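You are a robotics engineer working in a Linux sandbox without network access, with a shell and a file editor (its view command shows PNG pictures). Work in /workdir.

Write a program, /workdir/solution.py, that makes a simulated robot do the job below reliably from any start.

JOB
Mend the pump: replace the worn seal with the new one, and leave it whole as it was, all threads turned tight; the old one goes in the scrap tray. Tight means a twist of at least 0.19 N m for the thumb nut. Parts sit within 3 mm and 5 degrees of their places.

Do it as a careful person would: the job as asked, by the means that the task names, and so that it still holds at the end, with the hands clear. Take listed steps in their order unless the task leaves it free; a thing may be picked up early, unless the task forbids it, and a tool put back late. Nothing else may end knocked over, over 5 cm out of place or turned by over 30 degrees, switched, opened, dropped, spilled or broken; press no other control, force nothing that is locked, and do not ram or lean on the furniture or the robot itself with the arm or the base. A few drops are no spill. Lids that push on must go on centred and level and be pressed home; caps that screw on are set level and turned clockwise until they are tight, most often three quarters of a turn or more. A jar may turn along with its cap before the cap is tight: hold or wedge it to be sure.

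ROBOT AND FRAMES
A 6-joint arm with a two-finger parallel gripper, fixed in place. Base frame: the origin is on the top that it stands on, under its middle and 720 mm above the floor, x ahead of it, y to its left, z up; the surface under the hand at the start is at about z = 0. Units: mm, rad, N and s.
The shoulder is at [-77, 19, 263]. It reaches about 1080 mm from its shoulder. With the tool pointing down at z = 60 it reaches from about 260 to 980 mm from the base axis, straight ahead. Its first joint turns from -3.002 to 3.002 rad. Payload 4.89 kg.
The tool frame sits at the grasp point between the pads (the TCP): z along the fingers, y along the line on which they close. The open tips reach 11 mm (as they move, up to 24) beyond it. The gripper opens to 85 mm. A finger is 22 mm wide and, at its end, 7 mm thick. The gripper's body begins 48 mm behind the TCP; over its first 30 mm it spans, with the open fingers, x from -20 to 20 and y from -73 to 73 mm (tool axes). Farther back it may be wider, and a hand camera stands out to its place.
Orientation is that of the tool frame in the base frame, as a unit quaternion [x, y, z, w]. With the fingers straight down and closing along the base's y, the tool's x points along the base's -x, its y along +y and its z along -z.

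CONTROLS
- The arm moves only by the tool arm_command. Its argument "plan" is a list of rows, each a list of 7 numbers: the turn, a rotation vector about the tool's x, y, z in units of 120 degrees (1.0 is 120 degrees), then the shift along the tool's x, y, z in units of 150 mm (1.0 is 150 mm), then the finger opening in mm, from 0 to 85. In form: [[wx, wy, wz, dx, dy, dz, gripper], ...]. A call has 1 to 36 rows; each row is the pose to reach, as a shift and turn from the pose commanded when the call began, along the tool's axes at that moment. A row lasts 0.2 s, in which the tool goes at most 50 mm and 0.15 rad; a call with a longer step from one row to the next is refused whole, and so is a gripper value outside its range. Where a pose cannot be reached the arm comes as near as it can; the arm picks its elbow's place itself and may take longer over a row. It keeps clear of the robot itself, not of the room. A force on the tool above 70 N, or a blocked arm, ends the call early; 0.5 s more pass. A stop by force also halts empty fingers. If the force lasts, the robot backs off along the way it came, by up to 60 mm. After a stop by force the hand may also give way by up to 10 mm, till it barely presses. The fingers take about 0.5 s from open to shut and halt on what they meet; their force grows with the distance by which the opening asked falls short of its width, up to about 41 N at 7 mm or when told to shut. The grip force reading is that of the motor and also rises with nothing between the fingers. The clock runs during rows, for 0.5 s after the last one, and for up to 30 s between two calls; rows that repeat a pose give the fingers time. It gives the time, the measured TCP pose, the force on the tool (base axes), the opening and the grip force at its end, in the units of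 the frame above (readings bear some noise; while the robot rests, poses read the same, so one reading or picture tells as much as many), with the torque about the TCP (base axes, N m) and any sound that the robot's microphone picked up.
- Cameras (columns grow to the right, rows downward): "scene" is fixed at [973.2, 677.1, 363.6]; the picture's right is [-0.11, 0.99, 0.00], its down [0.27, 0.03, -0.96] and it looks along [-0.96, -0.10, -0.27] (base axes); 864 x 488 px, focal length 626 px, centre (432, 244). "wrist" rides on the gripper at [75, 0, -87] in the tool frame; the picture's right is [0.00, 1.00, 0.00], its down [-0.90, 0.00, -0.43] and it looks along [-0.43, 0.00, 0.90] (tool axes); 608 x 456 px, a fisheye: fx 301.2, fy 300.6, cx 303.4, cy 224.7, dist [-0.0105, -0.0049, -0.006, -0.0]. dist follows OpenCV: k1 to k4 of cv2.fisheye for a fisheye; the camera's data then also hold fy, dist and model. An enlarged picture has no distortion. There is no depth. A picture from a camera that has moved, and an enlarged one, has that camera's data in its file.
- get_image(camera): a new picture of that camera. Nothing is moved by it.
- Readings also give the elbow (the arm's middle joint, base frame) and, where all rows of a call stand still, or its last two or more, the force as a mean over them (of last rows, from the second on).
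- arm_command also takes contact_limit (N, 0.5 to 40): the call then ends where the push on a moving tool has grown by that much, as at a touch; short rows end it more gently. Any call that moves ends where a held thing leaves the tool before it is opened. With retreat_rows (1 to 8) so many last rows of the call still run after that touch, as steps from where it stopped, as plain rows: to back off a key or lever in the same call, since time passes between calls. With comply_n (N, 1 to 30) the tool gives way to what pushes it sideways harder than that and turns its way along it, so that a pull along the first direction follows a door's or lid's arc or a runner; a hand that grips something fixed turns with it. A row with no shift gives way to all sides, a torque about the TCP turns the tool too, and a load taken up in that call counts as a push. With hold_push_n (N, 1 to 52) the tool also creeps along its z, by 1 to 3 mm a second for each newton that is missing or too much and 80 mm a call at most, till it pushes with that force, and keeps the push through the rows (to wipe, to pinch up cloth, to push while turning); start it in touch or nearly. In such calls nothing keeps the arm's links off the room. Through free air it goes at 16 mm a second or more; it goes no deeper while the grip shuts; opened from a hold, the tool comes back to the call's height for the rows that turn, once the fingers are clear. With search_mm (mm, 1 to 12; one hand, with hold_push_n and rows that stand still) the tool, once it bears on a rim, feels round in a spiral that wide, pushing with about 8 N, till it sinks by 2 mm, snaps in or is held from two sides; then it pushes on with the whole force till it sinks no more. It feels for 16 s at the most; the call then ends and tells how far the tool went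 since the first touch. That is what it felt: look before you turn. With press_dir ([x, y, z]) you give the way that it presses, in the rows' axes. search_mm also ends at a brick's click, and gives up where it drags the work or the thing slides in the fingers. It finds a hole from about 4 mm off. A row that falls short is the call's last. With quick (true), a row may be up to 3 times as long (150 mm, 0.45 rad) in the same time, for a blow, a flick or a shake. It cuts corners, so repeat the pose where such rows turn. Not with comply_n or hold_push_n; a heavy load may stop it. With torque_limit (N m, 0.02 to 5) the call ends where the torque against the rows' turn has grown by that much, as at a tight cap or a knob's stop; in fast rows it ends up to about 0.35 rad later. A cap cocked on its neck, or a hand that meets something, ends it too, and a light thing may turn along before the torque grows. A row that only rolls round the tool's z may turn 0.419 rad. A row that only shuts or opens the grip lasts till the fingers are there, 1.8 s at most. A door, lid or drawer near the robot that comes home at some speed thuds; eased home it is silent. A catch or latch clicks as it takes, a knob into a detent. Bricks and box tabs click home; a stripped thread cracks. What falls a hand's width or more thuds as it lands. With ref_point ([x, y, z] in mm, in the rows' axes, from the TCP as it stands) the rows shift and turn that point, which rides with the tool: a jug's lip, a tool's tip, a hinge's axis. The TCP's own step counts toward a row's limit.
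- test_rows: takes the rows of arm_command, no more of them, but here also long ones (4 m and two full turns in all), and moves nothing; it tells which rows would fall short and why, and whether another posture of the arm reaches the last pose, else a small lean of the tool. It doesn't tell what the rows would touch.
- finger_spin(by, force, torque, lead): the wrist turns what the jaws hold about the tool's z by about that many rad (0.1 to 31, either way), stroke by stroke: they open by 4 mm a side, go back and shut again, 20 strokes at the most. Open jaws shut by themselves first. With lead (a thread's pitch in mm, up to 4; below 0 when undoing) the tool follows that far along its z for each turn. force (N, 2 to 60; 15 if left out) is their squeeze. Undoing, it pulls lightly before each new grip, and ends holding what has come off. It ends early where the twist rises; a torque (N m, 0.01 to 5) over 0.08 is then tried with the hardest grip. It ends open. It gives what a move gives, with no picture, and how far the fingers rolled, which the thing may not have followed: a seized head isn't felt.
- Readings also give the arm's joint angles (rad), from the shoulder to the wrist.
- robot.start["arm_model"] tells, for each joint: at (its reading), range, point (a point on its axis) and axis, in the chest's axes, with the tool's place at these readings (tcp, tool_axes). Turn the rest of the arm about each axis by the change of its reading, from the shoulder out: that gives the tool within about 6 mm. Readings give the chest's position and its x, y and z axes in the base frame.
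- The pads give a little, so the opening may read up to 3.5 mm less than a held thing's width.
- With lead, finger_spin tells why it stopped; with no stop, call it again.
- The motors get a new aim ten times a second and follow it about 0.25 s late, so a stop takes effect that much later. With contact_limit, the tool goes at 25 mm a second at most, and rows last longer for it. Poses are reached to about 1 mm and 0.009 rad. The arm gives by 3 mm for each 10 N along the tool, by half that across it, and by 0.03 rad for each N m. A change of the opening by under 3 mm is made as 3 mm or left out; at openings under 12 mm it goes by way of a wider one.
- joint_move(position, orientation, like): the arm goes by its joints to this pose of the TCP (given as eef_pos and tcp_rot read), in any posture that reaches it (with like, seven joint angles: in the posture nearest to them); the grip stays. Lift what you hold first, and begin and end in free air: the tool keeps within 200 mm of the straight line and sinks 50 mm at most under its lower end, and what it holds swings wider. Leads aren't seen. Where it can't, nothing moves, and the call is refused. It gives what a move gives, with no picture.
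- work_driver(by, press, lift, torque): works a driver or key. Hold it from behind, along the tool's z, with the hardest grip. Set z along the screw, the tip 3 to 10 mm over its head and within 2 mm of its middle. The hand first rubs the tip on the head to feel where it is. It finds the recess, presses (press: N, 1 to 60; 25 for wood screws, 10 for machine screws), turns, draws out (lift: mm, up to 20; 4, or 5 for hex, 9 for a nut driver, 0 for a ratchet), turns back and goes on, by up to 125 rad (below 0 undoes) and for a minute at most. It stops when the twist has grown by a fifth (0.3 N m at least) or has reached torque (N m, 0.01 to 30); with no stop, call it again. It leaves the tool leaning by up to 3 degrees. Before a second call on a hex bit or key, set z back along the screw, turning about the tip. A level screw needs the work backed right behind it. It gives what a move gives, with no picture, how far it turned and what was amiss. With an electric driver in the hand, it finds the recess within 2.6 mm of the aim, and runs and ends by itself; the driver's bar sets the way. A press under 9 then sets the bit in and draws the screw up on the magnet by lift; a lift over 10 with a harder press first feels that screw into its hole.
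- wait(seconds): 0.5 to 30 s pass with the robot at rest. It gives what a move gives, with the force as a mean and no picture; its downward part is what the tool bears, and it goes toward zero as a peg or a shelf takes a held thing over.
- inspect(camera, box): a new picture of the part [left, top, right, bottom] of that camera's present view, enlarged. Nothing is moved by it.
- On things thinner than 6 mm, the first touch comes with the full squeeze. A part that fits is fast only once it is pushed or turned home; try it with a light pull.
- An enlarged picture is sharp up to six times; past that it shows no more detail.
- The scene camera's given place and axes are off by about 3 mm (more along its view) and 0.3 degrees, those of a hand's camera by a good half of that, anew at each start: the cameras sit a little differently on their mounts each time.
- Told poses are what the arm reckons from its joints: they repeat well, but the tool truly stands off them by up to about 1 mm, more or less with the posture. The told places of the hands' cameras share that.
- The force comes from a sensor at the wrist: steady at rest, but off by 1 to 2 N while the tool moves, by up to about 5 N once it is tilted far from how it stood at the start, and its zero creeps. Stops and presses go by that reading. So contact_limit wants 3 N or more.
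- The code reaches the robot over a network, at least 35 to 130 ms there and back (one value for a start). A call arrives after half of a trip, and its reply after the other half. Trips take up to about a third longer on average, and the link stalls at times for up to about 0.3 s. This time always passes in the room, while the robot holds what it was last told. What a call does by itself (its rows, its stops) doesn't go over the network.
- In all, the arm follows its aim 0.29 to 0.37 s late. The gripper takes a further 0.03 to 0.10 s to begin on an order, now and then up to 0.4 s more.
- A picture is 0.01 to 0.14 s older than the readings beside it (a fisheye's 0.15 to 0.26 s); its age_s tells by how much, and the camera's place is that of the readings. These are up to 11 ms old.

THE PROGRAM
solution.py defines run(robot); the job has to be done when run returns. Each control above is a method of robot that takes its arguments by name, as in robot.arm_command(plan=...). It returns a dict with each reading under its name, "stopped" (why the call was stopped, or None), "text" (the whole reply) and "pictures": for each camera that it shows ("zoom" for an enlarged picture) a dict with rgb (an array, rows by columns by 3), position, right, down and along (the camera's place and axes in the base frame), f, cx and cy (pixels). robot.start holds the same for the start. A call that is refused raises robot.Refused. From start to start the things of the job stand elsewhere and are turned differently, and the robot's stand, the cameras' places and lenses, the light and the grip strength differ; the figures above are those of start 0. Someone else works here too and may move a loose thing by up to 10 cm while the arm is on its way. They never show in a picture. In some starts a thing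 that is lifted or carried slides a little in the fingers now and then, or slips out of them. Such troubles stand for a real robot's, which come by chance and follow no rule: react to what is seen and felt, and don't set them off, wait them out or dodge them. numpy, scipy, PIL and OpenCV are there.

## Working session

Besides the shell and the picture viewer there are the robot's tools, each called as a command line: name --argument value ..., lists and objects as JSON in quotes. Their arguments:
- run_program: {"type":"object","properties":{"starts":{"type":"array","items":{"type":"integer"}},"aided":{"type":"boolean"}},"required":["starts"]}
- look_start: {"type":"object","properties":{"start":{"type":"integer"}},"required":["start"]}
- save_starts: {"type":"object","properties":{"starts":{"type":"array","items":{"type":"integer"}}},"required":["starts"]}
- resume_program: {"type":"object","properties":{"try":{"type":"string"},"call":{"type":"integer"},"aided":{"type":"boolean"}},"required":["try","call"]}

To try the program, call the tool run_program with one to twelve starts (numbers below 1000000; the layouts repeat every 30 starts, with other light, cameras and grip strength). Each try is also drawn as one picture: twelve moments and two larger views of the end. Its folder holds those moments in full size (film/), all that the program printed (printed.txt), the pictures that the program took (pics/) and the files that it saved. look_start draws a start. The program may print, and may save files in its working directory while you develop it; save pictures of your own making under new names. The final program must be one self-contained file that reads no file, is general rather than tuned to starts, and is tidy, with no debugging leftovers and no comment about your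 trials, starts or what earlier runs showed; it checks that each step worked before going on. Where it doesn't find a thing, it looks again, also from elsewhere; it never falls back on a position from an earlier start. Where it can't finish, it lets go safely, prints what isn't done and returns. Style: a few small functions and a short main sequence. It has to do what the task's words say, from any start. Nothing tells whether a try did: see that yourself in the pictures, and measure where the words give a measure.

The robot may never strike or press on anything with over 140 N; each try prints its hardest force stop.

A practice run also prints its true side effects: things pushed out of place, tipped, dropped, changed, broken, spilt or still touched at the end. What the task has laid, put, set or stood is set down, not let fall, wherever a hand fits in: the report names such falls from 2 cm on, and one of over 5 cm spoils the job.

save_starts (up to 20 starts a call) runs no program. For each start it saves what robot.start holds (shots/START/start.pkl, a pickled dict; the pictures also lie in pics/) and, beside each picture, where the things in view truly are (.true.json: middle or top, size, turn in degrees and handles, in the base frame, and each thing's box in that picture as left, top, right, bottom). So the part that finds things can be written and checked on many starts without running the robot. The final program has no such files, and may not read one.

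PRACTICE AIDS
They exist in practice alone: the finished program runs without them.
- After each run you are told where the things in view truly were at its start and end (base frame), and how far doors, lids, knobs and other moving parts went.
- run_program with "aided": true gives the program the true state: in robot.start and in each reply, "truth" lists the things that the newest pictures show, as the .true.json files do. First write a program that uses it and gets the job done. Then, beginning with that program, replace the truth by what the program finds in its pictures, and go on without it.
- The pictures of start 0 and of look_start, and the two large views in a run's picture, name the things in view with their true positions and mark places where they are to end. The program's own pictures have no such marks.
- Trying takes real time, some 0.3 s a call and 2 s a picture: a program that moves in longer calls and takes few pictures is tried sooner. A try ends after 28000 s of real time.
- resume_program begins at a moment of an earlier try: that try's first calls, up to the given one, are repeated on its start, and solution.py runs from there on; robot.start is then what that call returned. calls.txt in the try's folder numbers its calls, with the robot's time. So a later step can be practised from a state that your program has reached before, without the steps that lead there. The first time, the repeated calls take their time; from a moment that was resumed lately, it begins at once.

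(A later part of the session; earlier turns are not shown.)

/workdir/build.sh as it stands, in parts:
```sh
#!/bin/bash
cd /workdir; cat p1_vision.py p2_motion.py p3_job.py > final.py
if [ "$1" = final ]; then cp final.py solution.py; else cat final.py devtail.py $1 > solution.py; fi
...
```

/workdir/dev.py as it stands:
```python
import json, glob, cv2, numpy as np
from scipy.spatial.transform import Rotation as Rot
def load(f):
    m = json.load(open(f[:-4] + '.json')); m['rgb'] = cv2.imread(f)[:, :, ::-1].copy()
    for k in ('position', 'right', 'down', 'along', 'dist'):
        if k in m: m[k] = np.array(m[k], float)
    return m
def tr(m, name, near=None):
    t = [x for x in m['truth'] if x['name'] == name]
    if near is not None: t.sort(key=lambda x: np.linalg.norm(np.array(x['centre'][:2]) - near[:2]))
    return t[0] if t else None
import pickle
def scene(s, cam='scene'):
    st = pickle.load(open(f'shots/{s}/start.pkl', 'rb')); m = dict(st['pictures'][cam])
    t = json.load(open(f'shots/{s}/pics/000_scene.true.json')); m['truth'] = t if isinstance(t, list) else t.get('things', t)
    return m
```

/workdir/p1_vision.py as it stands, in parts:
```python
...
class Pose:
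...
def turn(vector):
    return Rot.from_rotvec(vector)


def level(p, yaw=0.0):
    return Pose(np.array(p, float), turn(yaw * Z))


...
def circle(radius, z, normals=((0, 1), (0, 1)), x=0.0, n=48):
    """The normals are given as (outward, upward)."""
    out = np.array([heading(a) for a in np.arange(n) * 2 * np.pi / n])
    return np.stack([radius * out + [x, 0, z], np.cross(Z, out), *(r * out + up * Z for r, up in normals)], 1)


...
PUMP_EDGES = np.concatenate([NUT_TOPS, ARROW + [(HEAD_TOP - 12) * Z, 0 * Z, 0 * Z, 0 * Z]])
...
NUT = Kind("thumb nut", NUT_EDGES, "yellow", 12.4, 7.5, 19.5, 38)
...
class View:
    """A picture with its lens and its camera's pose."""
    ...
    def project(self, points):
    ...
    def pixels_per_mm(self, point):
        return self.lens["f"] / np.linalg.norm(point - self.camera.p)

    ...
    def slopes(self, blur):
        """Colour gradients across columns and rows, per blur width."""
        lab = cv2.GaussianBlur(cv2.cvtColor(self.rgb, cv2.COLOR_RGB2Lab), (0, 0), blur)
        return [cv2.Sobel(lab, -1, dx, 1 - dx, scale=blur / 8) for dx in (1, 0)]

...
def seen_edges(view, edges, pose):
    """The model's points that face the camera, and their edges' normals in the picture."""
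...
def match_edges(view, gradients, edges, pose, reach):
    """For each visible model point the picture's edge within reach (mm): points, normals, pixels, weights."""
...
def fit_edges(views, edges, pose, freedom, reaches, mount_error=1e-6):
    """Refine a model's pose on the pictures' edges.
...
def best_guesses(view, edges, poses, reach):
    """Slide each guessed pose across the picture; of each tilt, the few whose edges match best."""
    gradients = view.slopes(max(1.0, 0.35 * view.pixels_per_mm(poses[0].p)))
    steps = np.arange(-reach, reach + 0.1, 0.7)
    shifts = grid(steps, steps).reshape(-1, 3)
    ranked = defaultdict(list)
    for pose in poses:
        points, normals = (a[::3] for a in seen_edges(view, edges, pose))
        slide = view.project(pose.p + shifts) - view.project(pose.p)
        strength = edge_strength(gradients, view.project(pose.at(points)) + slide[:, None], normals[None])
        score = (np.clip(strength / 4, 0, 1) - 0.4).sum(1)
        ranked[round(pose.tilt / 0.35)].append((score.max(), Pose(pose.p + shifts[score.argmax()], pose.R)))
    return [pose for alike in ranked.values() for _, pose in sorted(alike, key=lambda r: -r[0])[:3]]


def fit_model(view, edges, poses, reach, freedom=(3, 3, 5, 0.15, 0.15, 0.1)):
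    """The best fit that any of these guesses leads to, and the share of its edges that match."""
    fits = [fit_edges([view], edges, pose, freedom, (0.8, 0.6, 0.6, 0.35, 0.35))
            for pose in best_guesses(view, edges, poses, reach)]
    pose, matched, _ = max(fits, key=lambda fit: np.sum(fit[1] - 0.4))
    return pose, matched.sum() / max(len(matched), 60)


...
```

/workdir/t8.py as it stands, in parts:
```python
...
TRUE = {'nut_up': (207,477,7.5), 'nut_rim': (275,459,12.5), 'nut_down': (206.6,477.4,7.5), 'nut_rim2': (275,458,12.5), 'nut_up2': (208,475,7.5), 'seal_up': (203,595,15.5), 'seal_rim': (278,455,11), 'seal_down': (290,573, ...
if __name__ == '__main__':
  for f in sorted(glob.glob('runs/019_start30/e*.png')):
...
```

```bash
cd /workdir && grep -v -e blobs -e grip_on -e 'row 1[0-9]: the force' runs/021_start30/trace.txt | cut -c1-150
```

```text
728.3 c2 fit_model -> (<[347.2 522.9  14.9] y45.0 t1.1> 0.94) 
732.3 c4 fit_model -> (<[348.  523.6  12.9] y45.2 t1.0> 0.94) 
732.3 c4 find  pump head [346. 524.  12.] -> <[348.  523.6  12.9] y45.2 t1.0> 
732.3 c4 choose_grasp  pump head <[348.  523.6  12.9] y45.2 t1.0> -> <[348.  523.6  20.9] y-44.8 t180.0> 
748.6 c12 fit_model -> (<[-1.3 -0.   8.7] y-89.8 t179.6> 0.82) 
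748.6 c12 look_in_hand -> None lean -0.3 w 76.0
753.1 c14 fit_model -> (<[-1.4 -0.1  8.7] y-89.9 t179.8> 0.80) 
753.1 c14 look_in_hand -> None lean -0.2 w 76.0
761.8 c18    ! eef_pos: [163.5, 614.1, 70.8] | ft_force: [-0.1, 0.4, 0.3] | ft_torque: [-0.35, 0.16, -0.02] | gripper_width: 76.0 | grip_force: 40.4 |
761.8 c18 seat  [162.6 615.1  62. ] -0.79 84.00 -> None err [-0.   0.   0.1]
767.3 c22 fit_model -> (<[163.8 614.5  61.7] y44.8 t0.2> 0.91) 
771.5 c24 fit_model -> (<[163.9 614.7  63.4] y44.8 t0.8> 0.86) 
771.5 c24 find  pump head [163.4 613.9  62. ] -> <[163.9 614.7  63.4] y44.8 t0.8> 
771.5 c24 bring  pump head [346. 524.  12.]   -> [163.9 614.7  63.4] 
775.8 c26 fit_model -> (<[204.4 476.6   7.9] y-0.0 t179.4> 0.74) 
779.7 c28 fit_model -> (<[204.  476.2  10.2] y-0.8 t178.5> 0.62) 
779.7 c28 find  thumb nut None -> <[204.  476.2  10.2] y-0.8 t178.5> 
779.7 c28 choose_grasp  thumb nut <[204.  476.2  10.2] y-0.8 t178.5> -> <[215.1 479.1  28.2] y14.9 t135.0> 
796.8 c36 fit_model -> (<[ 6.6 -0.1 24.9] y45.8 t74.6> 0.71) 
796.8 c36 look_in_hand -> None lean -105.4 w 24.8
796.8 c36 seat RAISED the thumb nut sits askew in the fingers
812.6 c42 set_down  [253.  524.4   0. ] -> None 
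816.8 c44 fit_model -> (<[248.3 513.9  10.3] y-0.3 t178.8> 0.77) 
820.3 c46 fit_model -> (<[248.7 513.5  10.4] y-2.0 t178.5> 0.60) 
820.3 c46 find  thumb nut [256.8 537.4   7.5] -> <[248.7 513.5  10.4] y-2.0 t178.5> 
820.3 c46 choose_grasp  thumb nut <[248.7 513.5  10.4] y-2.0 t178.5> -> <[259.9 516.5  28.4] y14.9 t135.0> 
837.4 c54 fit_model -> (<[ 6.7 -0.2 24.7] y47.5 t74.1> 0.66) 
837.4 c54 look_in_hand -> None lean -105.9 w 24.8
837.4 c54 seat RAISED the thumb nut sits askew in the fingers
852.0 c60 set_down  [274.3 576.7   0. ] -> None 
855.1 c62 fit_model -> (<[282.  562.5   9.8] y0.2 t178.4> 0.70) 
858.8 c64 fit_model -> (<[282.1 563.    8.4] y1.8 t179.5> 0.70) 
858.8 c64 find  thumb nut [265.1 585.6   7.5] -> <[282.1 563.    8.4] y1.8 t179.5> 
858.8 c64 choose_grasp  thumb nut <[282.1 563.    8.4] y1.8 t179.5> -> <[279.2 574.2  26.5] y-75.1 t135.0> 
875.2 c72 fit_model -> (<[-4.2 -0.1 19.9] y-80.6 t43.4> 0.88) 
875.2 c72 look_in_hand -> None lean 136.6 w 24.8
875.2 c72 seat RAISED the thumb nut sits askew in the fingers
891.1 c78 set_down  [233.1 516.    0. ] -> None 
896.0 c80 fit_model -> (<[231.1 526.7  15. ] y-73.8 t89.8> 0.70) 
899.6 c82 fit_model -> (<[229.8 525.6  16.6] y-77.0 t90.6> 0.88) 
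899.6 c82 find  thumb nut [249.4 520.    7.5] -> <[229.8 525.6  16.6] y-77.0 t90.6> 
899.6 c82 choose_grasp  thumb nut <[229.8 525.6  16.6] y-77.0 t90.6> -> <[218.6 522.7  29.9] y14.9 t135.0> 
916.5 c90 fit_model -> (<[-4.1 -0.2 21.1] y24.1 t135.7> 0.95) 
916.5 c90 look_in_hand -> None lean 44.3 w 24.8
916.5 c90 seat RAISED the thumb nut sits askew in the fingers
931.2 c96 set_down  [292.5 524.4   0. ] -> None 
936.1 c98 fit_model -> (<[293.6 523.4   6.6] y0.0 t0.5> 0.71) 
939.7 c100 fit_model -> (<[294.  522.9   6.6] y0.4 t0.7> 0.84) 
939.7 c100 find  thumb nut [309.7 529.2   7.5] -> <[294.  522.9   6.6] y0.4 t0.7> 
939.7 c100 choose_grasp  thumb nut <[294.  522.9   7.5] y0.4 t0.7> -> <[294.  522.9  27. ] y-45.1 t180.0> 
955.1 c108 fit_model -> (<[-1.9 -0.1 19.4] y-45.4 t179.1> 0.89) 
955.1 c108 look_in_hand -> None lean 0.7 w 24.8
959.4 c110 fit_model -> (<[-2.1 -0.1 19.7] y-45.4 t179.2> 0.90) 
959.4 c110 look_in_hand -> None lean 0.7 w 24.8
964.4 c113    ! eef_pos: [145.0, 593.2, 107.0] | ft_force: [-0.3, 0.1, 1.4] | ft_torque: [-0.12, -0.05, -0.01] | gripper_width: 24.8 | grip_force: 40.
964.4 c113 seat  [142.8 595.3  87.7] -0.79 84.00 -> None err [ 0.6 -0.4 -0.4]
1044.6 c149    ! eef_pos: [142.7, 595.3, 101.9] | ft_force: [0.2, -0.1, 1.6] | ft_torque: [-0.19, 0.11, -0.11] | gripper_width: 24.0 | grip_force: 40.
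1055.6 c159 final_twist  [142.8 595.3   0. ] 81.69 -> True twist 0.33
1062.0 c163 fit_model -> (<[145.2 594.4  82.3] y-2.3 t2.0> 0.88) 
1065.9 c165 fit_model -> (<[144.7 594.8  80.7] y0.2 t1.2> 0.90) 
1065.9 c165 find  thumb nut [142.8 595.2  81.5] -> <[144.7 594.8  80.7] y0.2 t1.2> 
1065.9 c165 bring  thumb nut None   -> [144.7 594.8  80.7] 
1070.0 c167 fit_model -> (<[118.6 615.   22.7] y2.1 t31.0> 0.42) 
1072.1 c168 fit_model -> (<[275.4 457.9  15.3] y-78.4 t91.0> 0.96) 
1075.8 c170 fit_model -> (<[274.8 457.   16.2] y-77.3 t90.6> 0.90) 
1075.8 c170 find  thumb nut None -> <[274.8 457.   16.2] y-77.3 t90.6> 
1075.8 c170 choose_grasp  thumb nut <[274.8 457.   16.2] y-77.3 t90.6> -> <[263.6 454.2  29.5] y14.5 t135.0> 
1092.8 c178 fit_model -> (<[-5.3 -0.2 22.2] y25.6 t136.4> 0.92) 
1092.8 c178 look_in_hand -> None lean 43.6 w 24.5
1092.8 c178 seat RAISED the thumb nut sits askew in the fingers
1107.3 c184 set_down  [253.  524.4   0. ] -> None 
1112.0 c186 fit_model -> (<[255.8 522.2   6.8] y0.7 t0.8> 0.85) 
1115.6 c188 fit_model -> (<[255.9 522.1   6.3] y-0.0 t1.1> 0.84) 
1115.6 c188 find  thumb nut [271.5 529.5   7.5] -> <[255.9 522.1   6.3] y-0.0 t1.1> 
1115.6 c188 choose_grasp  thumb nut <[255.9 522.1   7.5] y-0.0 t1.1> -> <[255.9 522.1  27. ] y-45.1 t180.0> 
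1130.9 c196 fit_model -> (<[-2.1 -0.1 19.9] y-45.6 t179.5> 0.86) 
1130.9 c196 look_in_hand -> None lean 0.2 w 24.0
1134.8 c198 fit_model -> (<[-2.2 -0.1 20.1] y-45.6 t179.5> 0.88) 
1134.8 c198 look_in_hand -> None lean 0.3 w 24.0
1139.2 c201    ! eef_pos: [184.3, 633.5, 111.3] | ft_force: [0.3, 0.1, -0.9] | ft_torque: [-0.02, 0.06, -0.01] | gripper_width: 24.0 | grip_force: 40.
1156.8 c202 seat  [182.4 634.9  87.7] -0.79 84.00 -> None err [ 0.4 -0.  -1.4]
1239.9 c238    ! eef_pos: [182.6, 635.1, 101.8] | ft_force: [0.1, -0.3, 0.7] | ft_torque: [0.05, 0.03, -0.29] | gripper_width: 24.0 | grip_force: 40.5
1247.3 c244 final_twist  [182.4 634.9   0. ] 81.69 -> True twist 0.38
1253.7 c248 fit_model -> (<[184.6 633.6  82.4] y-1.9 t1.9> 0.90) 
1257.6 c250 fit_model -> (<[184.1 634.2  80.7] y-0.3 t1.1> 0.87) 
1257.6 c250 find  thumb nut [182.3 634.7  81.5] -> <[184.1 634.2  80.7] y-0.3 t1.1> 
1257.6 c250 bring  thumb nut None   -> [184.1 634.2  80.7] 
1261.7 c252 fit_model -> (<[162.3 614.7  -0.2] y45.1 t0.8> 0.72) 
1261.7 c252 check_pump  -> None 
```

View /workdir/runs/021_start30/film.png

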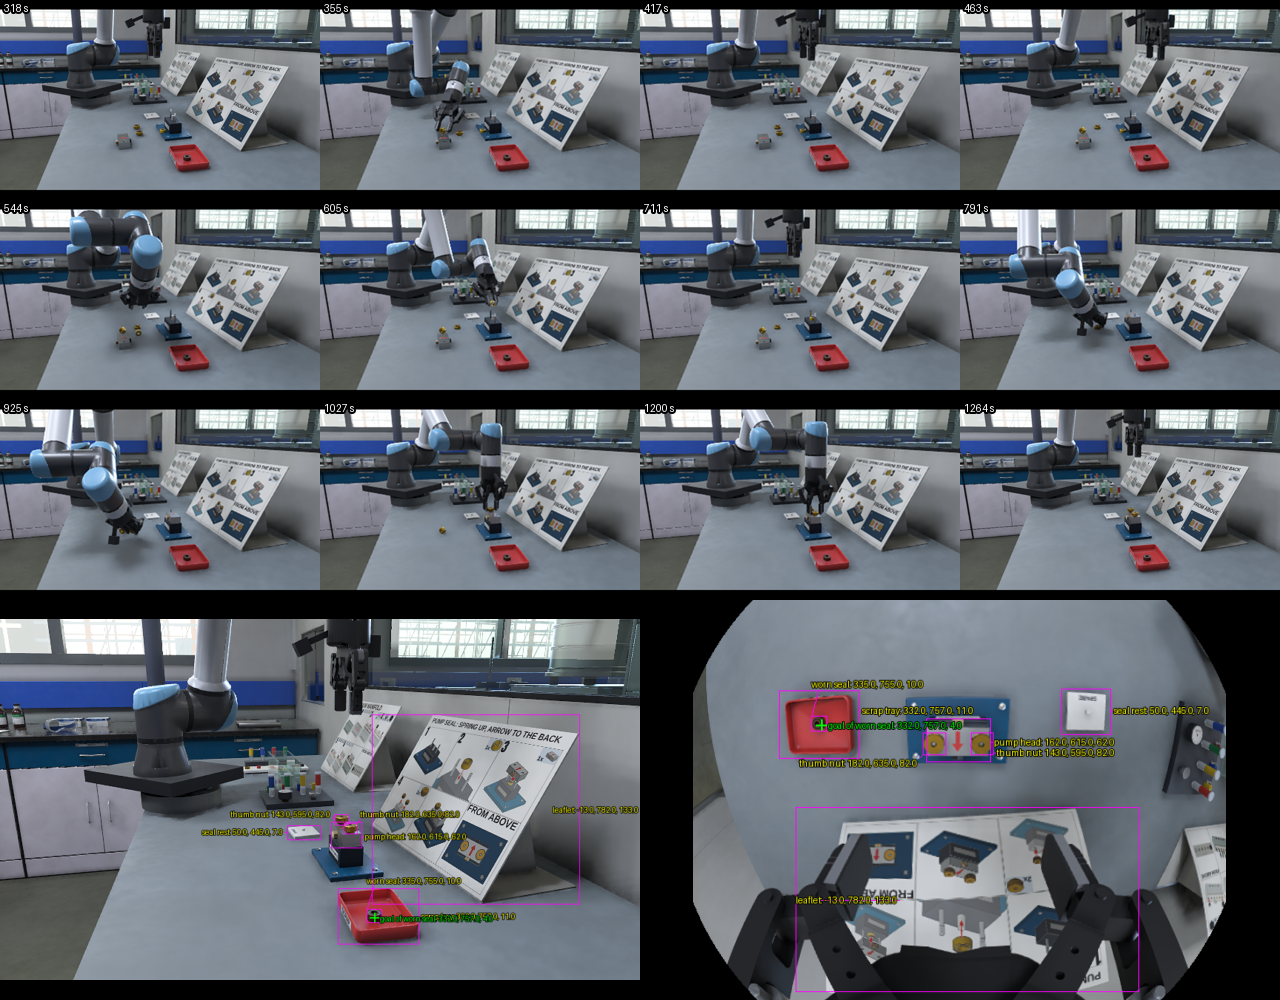

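```bash
cd /workdir && ls runs/021_start30/pics/*zoom.png | sed 's/.*pics.//' | tr '\n' ' '; grep inspect runs/021_start30/calls.txt | awk '$1>453{printf "%s@%s ", $1, $2}'
```

```text
507_zoom.png 513_zoom.png 516_zoom.png 527_zoom.png 530_zoom.png 540_zoom.png 543_zoom.png 547_zoom.png 550_zoom.png 561_zoom.png 571_zoom.png 574_zoom.png 585_zoom.png 595_zoom.png 598_zoom.png 608_zoom.png 619_zoom.png 622_zoom.png 632_zoom.png 643_zoom.png 646_zoom.png 656_zoom.png 659_zoom.png 716_zoom.png 719_zoom.png 723_zoom.png 725_zoom.png 728_zoom.png 739_zoom.png 749_zoom.png 752_zoom.png 762_zoom.png 765_zoom.png 819_zoom.png 822_zoom.png 825_zoom.png 459@728.3 462@732.3 472@748.7 475@753.2 485@767.4 488@771.5 492@775.9 495@779.7 505@796.9 515@816.8 518@820.3 528@837.4 538@855.2 541@858.8 551@875.2 561@896.1 564@899.7 574@916.6 584@936.1 587@939.7 597@955.1 600@959.5 655@1062.1 658@1066.0 662@1070.1 664@1072.2 667@1075.9 677@1092.9 687@1112.1 690@1115.6 700@1131.0 703@1134.9 755@1253.7 758@1257.7 761@1261.7 
```

```bash
cd /workdir && cat > t13.py <<'E'
from t8 import *
def draw(v, edges, p, size=19, at=None):
    grads = v.slopes(max(0.9, 0.1 * v.pixels_per_mm(p.p)))
    pts, n, uv, w = match_edges(v, grads, edges, p, .35)
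    pr = v.project(p.at(pts)); ok = w * (abs(((pr - uv) * n).sum(1)) / v.pixels_per_mm(p.p) < .25)
    at = p.p if at is None else at
    c = v.project(at).astype(int); h = int(size * v.pixels_per_mm(at)); k = 200 / h
    im = cv2.resize(np.pad((v.rgb[:, :, ::-1] ** .7 * 255).astype(np.uint8), ((h, h), (h, h), (0, 0)))[c[1]:c[1] + 2 * h, c[0]:c[0] + 2 * h], (400, 400), interpolation=cv2.INTER_CUBIC)
    for u, o in zip(pr, ok): cv2.circle(im, tuple(((u - c + h + .5) * k).astype(int)), 1, (0, 255, 0) if o > .5 else (0, 0, 255), -1)
    cv2.putText(im, f'{p.p.round(1)} t{np.degrees(p.tilt):.0f} q{ok.mean():.2f} s{np.sum(ok - .4):.0f}', (3, 14), 0, .45, (0, 255, 255))
    return im
if __name__ == '__main__':
    m0 = load('runs/019_start30/e01_nut_up_side.png'); mount = Pose(np.array(m0['mount']), Rot.from_quat(m0['mountq']))
    ims = []
    for n in (561, 585):
        v = View(load(f'runs/021_start30/pics/{n}_zoom.png'), mount)
        for lean in (-135, -105):
            R = turn(np.radians(lean) * Y) * turn(np.pi * X)
            p, q = fit_model(v, NUT.edges, [Pose(np.array([4, 0, 22 + d]), R) for d in (-4, 0, 4)], 8, (3, 1, 4, 0.03, 0.15, 0.02))
            ims.append(draw(v, NUT.edges, p))
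    v = View(load('runs/021_start30/pics/825_zoom.png')); pump = level([162.6, 615.1, 0], np.radians(44.9))
    p, q = fit_model(v, PUMP_EDGES, [pump], 4); ims += [draw(v, PUMP_EDGES, p, 55, p.p + 84 * Z), ims[0] * 0]
    cv2.imwrite('v/a.png', np.vstack([np.hstack(ims[k:k + 3]) for k in (0, 3)]))
E
python3 t13.py
```

```text
(no output)
```

View /workdir/v/a.png

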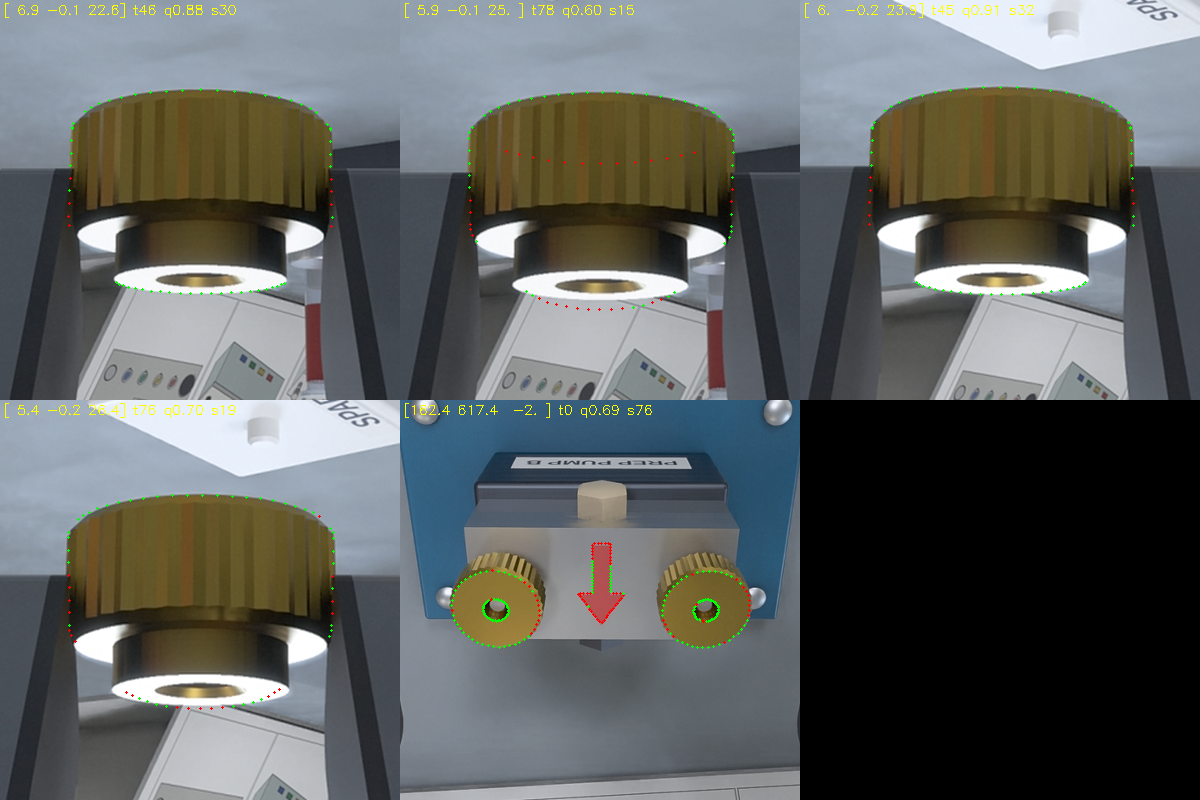

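```bash
cd /workdir && cat > t14.py <<'E'
from t13 import *
m0 = load('runs/019_start30/e01_nut_up_side.png'); mount = Pose(np.array(m0['mount']), Rot.from_quat(m0['mountq']))
v = View(load(f'runs/021_start30/pics/561_zoom.png'), mount)
was = Pose(np.array([4.6, 0, 20.8]), turn(np.radians(-135) * Y) * turn(np.pi * X) * turn(.3 * Z))
poses = [Pose(was.p + deeper * Z, turn(swing * Y) * was.R) for deeper in (-4, 0, 4) for swing in np.arange(-4, 5) * 0.2]
for g in best_guesses(v, NUT.edges, poses, 8):
    p, m, _ = fit_edges([v], NUT.edges, g, (3, 1, 4, 0.03, 0.15, 0.02), (0.8, 0.6, 0.6, 0.35, 0.35))
    print(g.p, round(np.degrees(g.tilt)), '->', p.p, round(np.degrees(p.tilt)), len(m), m.mean().round(2), np.sum(m - .4).round())
E
python3 t14.py
```

```text
[12.  -0.3 16.8] 1 -> [11.3 -0.1 18.3] 2 256 0.23 -44.0
[ 7.1  0.4 24.8] 1 -> [ 8.1  0.2 24.1] 5 256 0.23 -43.0
[ 9.9  0.4 20.8] 1 -> [10.3 -0.  20.9] 5 256 0.24 -42.0
[ 9.9 -0.3 20.8] 22 -> [ 9.4 -0.1 22.2] 21 256 0.3 -27.0
[ 7.1 -0.3 24.8] 22 -> [ 9.2 -0.  22.4] 22 256 0.28 -31.0
[12.7 -0.3 16.8] 22 -> [11.7 -0.4 18.8] 22 256 0.28 -30.0
[ 4.3 -0.3 24.8] 34 -> [ 6.7 -0.1 22.6] 45 64 0.64 15.0
[ 7.1 -0.3 20.8] 34 -> [ 7.3 -0.1 21. ] 43 64 0.53 9.0
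[ 9.9 -0.3 16.8] 34 -> [ 7.3 -0.1 20.7] 40 81 0.47 5.0
[ 8.5 -0.3 20.8] 68 -> [ 6.6 -0.1 24.3] 71 64 0.58 12.0
[ 9.9 -0.3 20.8] 56 -> [ 7.5 -0.1 22.4] 49 64 0.55 9.0
[11.3  0.4 16.8] 68 -> [11.7  0.8 17. ] 69 64 0.5 7.0
[-2.   0.4 16.8] 79 -> [-1.3  0.6 15.5] 78 160 0.28 -19.0
[ 7.8 -0.3 20.8] 79 -> [ 6.  -0.1 24.7] 78 81 0.55 13.0
[ 6.4 -0.3 24.8] 79 -> [ 5.7 -0.1 25.8] 76 64 0.68 18.0
[ 4.3 -0.3 24.8] 91 -> [ 4.8 -0.1 24.6] 87 160 0.3 -15.0
[ 6.4  0.4 20.8] 91 -> [ 6.1  0.4 21. ] 91 160 0.25 -24.0
[ 8.5  0.4 16.8] 91 -> [ 8.   0.1 17.6] 90 160 0.27 -21.0
```

```bash
cd /workdir && python3 - <<'E'
def sub(f, a, b):
    s=open(f).read(); assert s.count(a)==1,(f,a,s.count(a)); open(f,'w').write(s.replace(a,b))
f='p1_vision.py'
sub(f,"(a[::3] for a in seen_edges(view, edges, pose))","(a[::1 + len(a) // 70] for a in seen_edges(view, edges, pose))")
sub(f,"- 0.4).sum(1)\n        ranked[round(pose.tilt / 0.35)]","- 0.4).sum(1) / max(len(points), 1)\n        ranked[round(pose.tilt, 1)]")
sub(f,"score = (np.clip(strength / 4, 0, 1) - 0.4).sum(1) / max(len(points), 1)","score = np.clip(strength / 4, 0, 1).sum(1) / (len(points) + 10)")
sub(f,"(0.8, 0.6, 0.6, 0.35, 0.35))\n            for pose","(1, 0.8, 0.6, 0.6, 0.35, 0.35))\n            for pose")
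E
sed -i 's/(0.8, 0.6, 0.6, 0.35, 0.35)/(1, 0.8, 0.6, 0.6, 0.35, 0.35)/' t14.py; python3 t14.py | sort -k14 | tail -30;  python3 t10.py
```

```text
[ 9.2 -0.3 20.8] 1 -> [10.5 -0.2 19.9] 4 256 0.23 -43.0
[-2.   0.4 16.8] 79 -> [-1.3  0.6 15.6] 78 160 0.28 -19.0
[10.6 -0.3 16.8] 45 -> [ 7.  -0.1 22.4] 46 64 0.86 29.0
[10.6 -0.3 20.8] 22 -> [ 9.5 -0.1 22.1] 21 256 0.29 -28.0
[11.3  0.4 16.8] 68 -> [11.7  0.8 17. ] 69 64 0.52 8.0
[12.  -0.3 16.8] 1 -> [11.5 -0.2 18.2] 4 256 0.23 -44.0
[12.  -0.3 16.8] 11 -> [ 9.9 -0.2 20.6] 17 256 0.31 -23.0
[12.  -0.3 16.8] 56 -> [ 9.6 -0.3 20.2] 54 64 0.46 4.0
[12.7 -0.3 16.8] 22 -> [11.5 -0.4 19.2] 22 256 0.28 -32.0
[ 4.3 -0.3 24.8] 91 -> [ 6.6 -0.4 21.4] 86 160 0.29 -18.0
[ 6.4  0.4 20.8] 91 -> [ 7.6  0.1 18.2] 90 160 0.27 -21.0
[ 8.5  0.4 16.8] 91 -> [ 8.1  0.1 17.3] 90 160 0.27 -21.0
[ 9.2 -0.3 20.8] 11 -> [ 9.2 -0.1 21.6] 17 256 0.31 -22.0
[ 6.4 -0.3 24.8] 11 -> [ 7.7 -0.2 23.8] 16 256 0.31 -24.0
[ 7.8  0.4 24.8] 22 -> [ 7.6  0.2 24.8] 21 256 0.31 -24.0
[ 5.7 -8.  24.8] 1 -> [ 7.1 -7.8 23.5] 1 256 0.15 -64.0
[ 7.1 -0.3 24.8] 68 -> [ 7.1 -0.1 25. ] 71 64 0.51 7.0
[ 7.1 -0.3 20.8] 34 -> [ 6.6 -0.1 23. ] 46 64 0.88 31.0
[ 7.1 -0.3 24.8] 56 -> [ 6.7 -0.1 23. ] 46 64 0.88 31.0
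[ 7.8 -0.3 20.8] 79 -> [ 6.  -0.1 24.8] 78 75 0.58 14.0
[ 6.4 -0.3 24.8] 79 -> [ 5.7 -0.1 25.8] 76 64 0.68 18.0
[ 8.5 -0.3 20.8] 68 -> [ 6.5 -0.1 24.9] 75 64 0.68 18.0
[ 9.9 -0.3 20.8] 56 -> [ 6.9 -0.1 22.6] 46 64 0.86 29.0
[ 5.  -0.3 24.8] 45 -> [ 6.5 -0.1 23.2] 46 64 0.88 31.0
[ 7.8 -0.3 20.8] 45 -> [ 6.7 -0.1 22.9] 46 64 0.88 31.0
[ 4.3 -0.3 24.8] 34 -> [ 6.4 -0.1 23.4] 45 64 0.9 32.0
[ 9.9 -0.3 16.8] 34 -> [ 7.5 -0.1 20.7] 43 64 0.54 9.0
nut_hand_to_rim was [-5.4  0.  20.7] 135.0 fit [-4.8 -0.2 21.3] -46.0 0.93
nut_hand_to_down was [-1.5  0.2 18.7] 45.0 fit [-3.  -0.1 21. ] -137.0 0.88
nut_hand_to_rim2 was [-4.4  0.6 20.9] 135.0 fit [-2.3 -0.  20.7] 137.0 0.82
nut_hand_to_up2 was [-0.8 -0.2 17.2] 45.0 fit [-1.8 -0.1 19.1] 43.0 0.91
seal_hand_to_rim was [-5.1 -0.3 22.6] 135.0 fit [-4.7 -0.1 23.3] -41.0 0.88
seal_hand_to_down was [-2.1  0.3 18.5] 45.0 fit [-4.3 -0.1 22.3] -137.0 0.95
seal_hand_to_rim2 was [-5.8  0.1 23.5] 135.0 fit [-5.7 -0.1 24.4] 135.0 0.92
seal_hand_to_up2 was [-1.8  0.  18.3] 45.0 fit [-4.2 -0.2 22.1] 44.0 0.93
0 60 0.8709188976046192 [] 0.9628123084704081
```

```bash
cd /workdir && ls && cat build.sh && wc -l p1_vision.py p2_motion.py p3_job.py && cat p1_vision.py
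```

```text
aided1.py
build.sh
d1.py
d2.py
d3.py
d4.py
d5.py
dev.py
devstart.py
devtail.py
final.py
lib0.py
lib0b.py
lib1.py
m1.py
mont.py
p1_old.py
p1_vision.py
p2_motion.py
p2_old.py
p3_job.py
p3_old.py
pics
runs
shots
solution.py
start0
t1.py
t10.py
t11.py
t12.py
t13.py
t14.py
t2.py
t3.py
t4.py
t5.py
t6.py
t7.py
t8.py
t9.py
v
#!/bin/bash
cd /workdir; cat p1_vision.py p2_motion.py p3_job.py > final.py
if [ "$1" = final ]; then cp final.py solution.py; else cat final.py devtail.py $1 > solution.py; fi
python3 -c "import solution" && wc -l solution.py
  332 p1_vision.py
  107 p2_motion.py
  486 p3_job.py
  925 total
"""Replace the pump's seal: nuts off, head off, worn seal to the scrap tray,
new seal on, head on, nuts on and tight.  Units: mm, rad, N, N m."""
from collections import defaultdict
from contextlib import suppress
from dataclasses import dataclass

import cv2
import numpy as np
from scipy import ndimage
from scipy.spatial.transform import Rotation as Rot

X, Y, Z = np.eye(3)
SQUARE = np.pi / 2

# The pump's frame: on the bench under the plunger, x along the studs, y where the head's arrow points.
STUD_X = 28.0
BODY_TOP, HEAD_TOP, STUD_TOP = 50.0, 74.0, 84.0
PLUNGER_TOP, NUT_TIGHT, NUT_LOOSE = 66.0, 81.5, 87.7
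PITCH = 1.0
CELL = 2.0              # the mesh of the bench's map
# Hue, its spread and the least saturation.
COLOURS = {"yellow": (45, 17, 0.27), "red": (0, 13, 0.42), "pale red": (4, 20, 0.25),
           "brown": (17, 11, 0.3), "blue": (208, 18, 0.4)}


class Trouble(Exception):
    """A step could not be done."""


class Astray(Trouble):
    """A part is not where it was thought to be, so it has to be looked for again."""


# ---------------------------------------------------------------- geometry

@dataclass
class Pose:
    p: np.ndarray
    R: Rot = Rot.identity()

    def at(self, points):
        points = np.asarray(points, float)
        return self.p + points @ self.R.as_matrix().T

    def __mul__(self, other):
        return Pose(self.at(other.p), self.R * other.R)

    def inv(self):
        return Pose(-self.R.inv().apply(self.p), self.R.inv())

    def raised(self, by):
        return Pose(self.p + by * Z, self.R)

    @property
    def yaw(self):
        return azimuth(self.R.apply(X))

    @property
    def axis(self):
        return self.R.apply(Z)

    @property
    def tilt(self):
        return np.arccos(np.clip(self.axis[2], -1, 1))


def turn(vector):
    return Rot.from_rotvec(vector)


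def level(p, yaw=0.0):
    return Pose(np.array(p, float), turn(yaw * Z))


def wrap(angle):
    return (angle + np.pi) % (2 * np.pi) - np.pi


def heading(angle):
    return np.array([np.cos(angle), np.sin(angle), 0.0])


def azimuth(vector):
    return np.arctan2(vector[1], vector[0])


def apart(a, b):
    """Level distance."""
    return np.linalg.norm((np.asarray(a) - b)[..., :2], axis=-1)


def grid(xs, ys, z=0.0):
    x, y = np.meshgrid(xs, ys)
    return np.stack([x, y, np.full(x.shape, float(z))], -1)


# ---------------------------------------------------------------- shapes
# An edge model has a row per point: place, tangent and two normals.  With equal normals the edge shows
# whenever its face does; with unequal ones only as an outline, when one face is turned away.

def circle(radius, z, normals=((0, 1), (0, 1)), x=0.0, n=48):
    """The normals are given as (outward, upward)."""
    out = np.array([heading(a) for a in np.arange(n) * 2 * np.pi / n])
    return np.stack([radius * out + [x, 0, z], np.cross(Z, out), *(r * out + up * Z for r, up in normals)], 1)


def turned(profile, rings):
    """A round part: the corners of its outline from the top down and the rings on its ends, as (radius, z)."""
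    (radius, shoulder), (_, hip) = profile[1:3]
    normals = [(0, 1), *(np.diff(profile, axis=0)[:, ::-1] * [-1, 1]), (0, -1)]
    wall = [[radius * heading(a) + z * Z, Z, heading(a - np.pi / 48), heading(a + np.pi / 48)]
            for a in np.arange(48) * np.pi / 24 for z in np.arange(hip + 0.5, shoulder, 1.2)]
    return np.concatenate([wall] + [circle(*corner, normals[k:k + 2]) for k, corner in enumerate(profile)]
                          + [circle(r, z, [(0, np.sign(z))] * 2) for r, z in rings])


def outline(corners, z, step=2.0):
    rows = []
    for a, b in zip(corners, np.roll(corners, -1, 0)):
        length = np.hypot(*(b - a))
        along = np.append(b - a, 0) / length
        rows += [[np.append(a, z) + s * along, along, Z, Z] for s in np.arange(step / 2, length, step)]
    return np.array(rows)


def rectangle(x, y):
    return np.array([[-x, -y], [x, -y], [x, y], [-x, y]], float)


@dataclass(eq=False)
class Kind:
    name: str
    edges: np.ndarray   # about the part's middle, z up
    colour: str
    radius: float       # half the width at which it is gripped
    half: float         # half its height
    grip: float         # the TCP's height over its middle
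    opening: float


ARROW = outline(np.array([[-2.6, -13], [2.6, -13], [2.6, 2.7], [7, 2.7], [0, 13], [-7, 2.7], [-2.6, 2.7]]), 12, step=1)
SEAL_EDGES = turned([(10.4, 5.5), (11, 4.9), (11, -4.9), (10.4, -5.5)],
                    [(5.07, 5.5), (6.62, 5.5), (9.2, 5.5), (10.3, -5.5), (5.07, -4.9)])
NUT_EDGES = turned([(11.6, 7.5), (12.3, 6.7), (12.3, -2.3), (7.9, -7.5)],
                   [(3.3, 7.5), (11.6, 7.5), (11.5, -2.7), (7.9, -7.5), (4.05, -7.5), (3.3, -6.8)])
HEAD_EDGES = np.concatenate([outline(rectangle(38, 18), 12), ARROW,
                             circle(3.6, 12, x=-STUD_X, n=24), circle(3.6, 12, x=STUD_X, n=24)])
NUT_TOPS = np.concatenate([circle(r, HEAD_TOP + 15, x=x) for r in (3.3, 11.6) for x in (-STUD_X, STUD_X)])
PUMP_EDGES = np.concatenate([NUT_TOPS, ARROW + [(HEAD_TOP - 12) * Z, 0 * Z, 0 * Z, 0 * Z]])

NEW_SEAL = Kind("new seal", SEAL_EDGES, "yellow", 11.0, 5.5, 20.0, 36)
WORN_SEAL = Kind("worn seal", SEAL_EDGES, "brown", 11.0, 5.5, 20.0, 36)
NUT = Kind("thumb nut", NUT_EDGES, "yellow", 12.4, 7.5, 19.5, 38)
HEAD = Kind("pump head", HEAD_EDGES, "pale red", 38.0, 12.0, 8.0, 85)


# ---------------------------------------------------------------- pictures

class View:
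    """A picture with its lens and its camera's pose."""

    def __init__(self, picture, camera=None):
        axes = np.array([picture[k] for k in ("right", "down", "along")])
        self.camera = camera or Pose(np.array(picture["position"], float), Rot.from_matrix(axes.T))
        self.lens = picture
        self.rgb = picture["rgb"].astype(np.float32) / 255

    def project(self, points):
        lens = self.lens
        x, y, z = np.moveaxis(self.camera.inv().at(points), -1, 0)
        if "dist" in lens:
            r = np.hypot(x, y) + 1e-9
            t = np.arctan2(r, z)
            scale = t * np.polyval([*lens["dist"][::-1], 1], t * t) / r
        else:
            scale = 1 / np.maximum(z, 1e-3)
        return np.stack([lens["cx"] - 0.5 + lens["f"] * x * scale,
                         lens["cy"] - 0.5 + lens.get("fy", lens["f"]) * y * scale], -1)

    def pixels_per_mm(self, point):
        return self.lens["f"] / np.linalg.norm(point - self.camera.p)

    def sample(self, image, points):
        """The image's values where these points show; 0 outside of it."""
        return pick_pixels(image, self.project(points))

    def mask(self, colour):
        """Where the picture has this colour, once its greys are balanced."""
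        rgb = cv2.GaussianBlur(self.rgb, (0, 0), 0.7)
        _, saturation, value = cv2.split(cv2.cvtColor(rgb, cv2.COLOR_RGB2HSV))
        grey = np.median(rgb[(saturation < 0.35) & (value > 0.25)], 0)
        hue, saturation, value = cv2.split(cv2.cvtColor(rgb / grey, cv2.COLOR_RGB2HSV))
        middle, spread, least = COLOURS[colour]
        return np.float32((abs((hue - middle + 180) % 360 - 180) < spread) & (saturation > least) & (value > 0.3))

    def slopes(self, blur):
        """Colour gradients across columns and rows, per blur width."""
        lab = cv2.GaussianBlur(cv2.cvtColor(self.rgb, cv2.COLOR_RGB2Lab), (0, 0), blur)
        return [cv2.Sobel(lab, -1, dx, 1 - dx, scale=blur / 8) for dx in (1, 0)]

    def patches(self, colour, cells):
        """How deep each cell of a grid lies within a patch of that colour."""
        inside = ndimage.binary_fill_holes(self.sample(self.mask(colour), cells) > 0.5)
        return ndimage.distance_transform_edt(inside, CELL)

    def bare(self):
        """Where the picture shows plain surface."""
        return np.float32((np.linalg.norm(np.dstack(self.slopes(1.2)), axis=2) < 2) & (self.mask("red") < 0.5))


def pick_pixels(image, uv):
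    flat = uv.reshape(-1, 2).astype(np.float32)
    rows = np.pad(flat, ((0, 1024 - len(flat) % 1024), (0, 0))).reshape(-1, 1024, 2)
    values = cv2.remap(image, rows, None, cv2.INTER_LINEAR)
    return values.reshape(-1, *image.shape[2:])[:len(flat)].reshape(*uv.shape[:-1], *image.shape[2:])


def seen_edges(view, edges, pose):
    """The model's points that face the camera, and their edges' normals in the picture."""
    sight = pose.inv().at(view.camera.p) - edges[:, 0]
    sight /= np.linalg.norm(sight, axis=1, keepdims=True)
    a, b = np.einsum("nkj,nj->kn", edges[:, 2:], sight)
    edges = edges[(a * b < 0) | ((a == b) & (a > 0.3))]
    along = view.project(pose.at(edges[:, 0] + 0.1 * edges[:, 1])) - view.project(pose.at(edges[:, 0]))
    along /= np.linalg.norm(along, axis=1, keepdims=True) + 1e-9
    return edges[:, 0], along[:, ::-1] * [1, -1]


def edge_strength(gradients, uv, normals):
    """The change across an edge at these pixels, less the change along it."""
    gx, gy = (pick_pixels(g, uv) for g in gradients)
    nx, ny = normals[..., :1], normals[..., 1:]
    return np.linalg.norm(gx * nx + gy * ny, axis=-1) - np.linalg.norm(gy * nx - gx * ny, axis=-1)


def match_edges(view, gradients, edges, pose, reach):
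    """For each visible model point the picture's edge within reach (mm): points, normals, pixels, weights."""
    points, normals = seen_edges(view, edges, pose)
    uv = view.project(pose.at(points))
    offsets = np.linspace(-1, 1, 21) * max(reach * view.pixels_per_mm(pose.p), 1.5)
    strength = edge_strength(gradients, uv[:, None] + offsets[:, None] * normals[:, None], normals[:, None])
    inner = strength[:, 1:-1]
    peaks = np.where((inner >= strength[:, :-2]) & (inner > strength[:, 2:]), np.maximum(inner, 0), 0)
    best = 1 + np.argmax(peaks * (1 - 0.5 * np.linspace(-1, 1, 19) ** 2), 1)
    before, top, after = (strength[np.arange(len(uv)), best + k] for k in (-1, 0, 1))
    found = peaks.max(1) > 0
    fine = np.where(found, 0.5 * (after - before) / np.maximum(2 * top - before - after, 1e-6), 0)
    shift = offsets[best] + fine * (offsets[1] - offsets[0])
    return points, normals, uv + shift[:, None] * normals, found * np.clip((top - 0.6) / 1.5, 0, 1)


def fit_edges(views, edges, pose, freedom, reaches, mount_error=1e-6):
    """Refine a model's pose on the pictures' edges.

    freedom: how far the pose may be off, in shift and turn.  mount_error: how far the camera may be off.
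    Gives the pose, the weight with which each edge point was found in place, and the camera's offset
    along its own axes."""
    sigma = np.append(np.maximum(freedom, 1e-6), [mount_error] * 3)
    gradients = [v.slopes(max(0.9, 0.1 * v.pixels_per_mm(pose.p))) for v in views]

    def placed(x, offset=0):
        return Pose(pose.p + x[:3] - offset, turn(x[3:6]) * pose.R)

    def misses(x):
        return np.concatenate([
            ((v.project(placed(x, v.camera.R.apply(x[6:])).at(points)) - uv) * normals).sum(1) / v.pixels_per_mm(pose.p)
            for v, (points, normals, uv, _) in zip(views, matches)])

    x = np.zeros(9)
    for reach in reaches:
        matches = [match_edges(v, g, edges, placed(x, v.camera.R.apply(x[6:])), reach) for v, g in zip(views, gradients)]
        clear = np.concatenate([m[3] for m in matches])
        miss = misses(x)
        jacobian = np.stack([misses(x + 1e-4 * e) - miss for e in np.eye(9)], 1) / 1e-4
        step = np.zeros(9)
        for _ in range(4):
            weight = clear / (1 + ((miss + jacobian @ step) / (reach / 3)) ** 2) / 0.3 ** 2
            step = -np.linalg.solve(jacobian.T * weight @ jacobian + np.diag(sigma ** -2),
                                    jacobian.T * weight @ miss + x / sigma ** 2)
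        x += step
    return placed(x), clear * (np.abs(misses(x)) < 0.25), x[6:]


def best_guesses(view, edges, poses, reach):
    """Slide each guessed pose across the picture; of each tilt, the few whose edges match best."""
    gradients = view.slopes(max(1.0, 0.35 * view.pixels_per_mm(poses[0].p)))
    steps = np.arange(-reach, reach + 0.1, 0.7)
    shifts = grid(steps, steps).reshape(-1, 3)
    ranked = defaultdict(list)
    for pose in poses:
        points, normals = (a[::1 + len(a) // 70] for a in seen_edges(view, edges, pose))
        slide = view.project(pose.p + shifts) - view.project(pose.p)
        strength = edge_strength(gradients, view.project(pose.at(points)) + slide[:, None], normals[None])
        score = np.clip(strength / 4, 0, 1).sum(1) / (len(points) + 10)
        ranked[round(pose.tilt, 1)].append((score.max(), Pose(pose.p + shifts[score.argmax()], pose.R)))
    return [pose for alike in ranked.values() for _, pose in sorted(alike, key=lambda r: -r[0])[:3]]


def fit_model(view, edges, poses, reach, freedom=(3, 3, 5, 0.15, 0.15, 0.1)):
    """The best fit that any of these guesses leads to, and the share of its edges that match."""
    fits = [fit_edges([view], edges, pose, freedom, (1, 0.8, 0.6, 0.6, 0.35, 0.35))
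            for pose in best_guesses(view, edges, poses, reach)]
    pose, matched, _ = max(fits, key=lambda fit: np.sum(fit[1] - 0.4))
    return pose, matched.sum() / max(len(matched), 60)


def attitudes(kind, point):
    """The ways in which a loose part may lie there."""
    if kind is HEAD:
        return [level(point, yaw) for yaw in np.arange(0, 2 * np.pi, 0.08)]
    leaning = [Pose(point + 4 * Z, turn(tilt * heading(way)))
               for tilt in (0.35, 0.7, 1.05, SQUARE, 2.4) for way in np.arange(0, 2 * np.pi, 0.2)]
    return leaning + [Pose(point + rise * Z, turn(flip * X)) for rise in (0, 8) for flip in (0, np.pi)]


def spot_pump(view):
    """The pump's rough pose, but for a half turn: two brass nuts over a blue plate.  None if it isn't in view."""
    yellow, blue = view.mask("yellow"), view.mask("blue")
    cells = grid(np.arange(-1000, 1000, 4), np.arange(-1000, 1000, 4)).reshape(-1, 3)
    nuts = cells[(view.sample(yellow, cells + STUD_TOP * Z) > 0.5) & (apart(cells, 0) < 1000)]
    inside = np.concatenate([outline(rectangle(71, 46), z, step=10)[:, 0] for z in (5, 10)])
    outside = outline(rectangle(86, 61), 5, step=10)[:, 0]
    best, pose = 0.2, None
    for yaw in np.arange(0, np.pi, 0.05) if len(nuts) else ():
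        middles = nuts + STUD_X * heading(yaw)
        middles = middles[view.sample(yellow, middles + STUD_X * heading(yaw) + STUD_TOP * Z) > 0.5]
        if len(middles):
            on, off = (view.sample(blue, middles[:, None] + turn(yaw * Z).apply(p)).mean(1) for p in (inside, outside))
            score = on - 1.5 * off
            if score.max() > best:
                best, pose = score.max(), level(middles[score.argmax()], yaw)
    return pose
```

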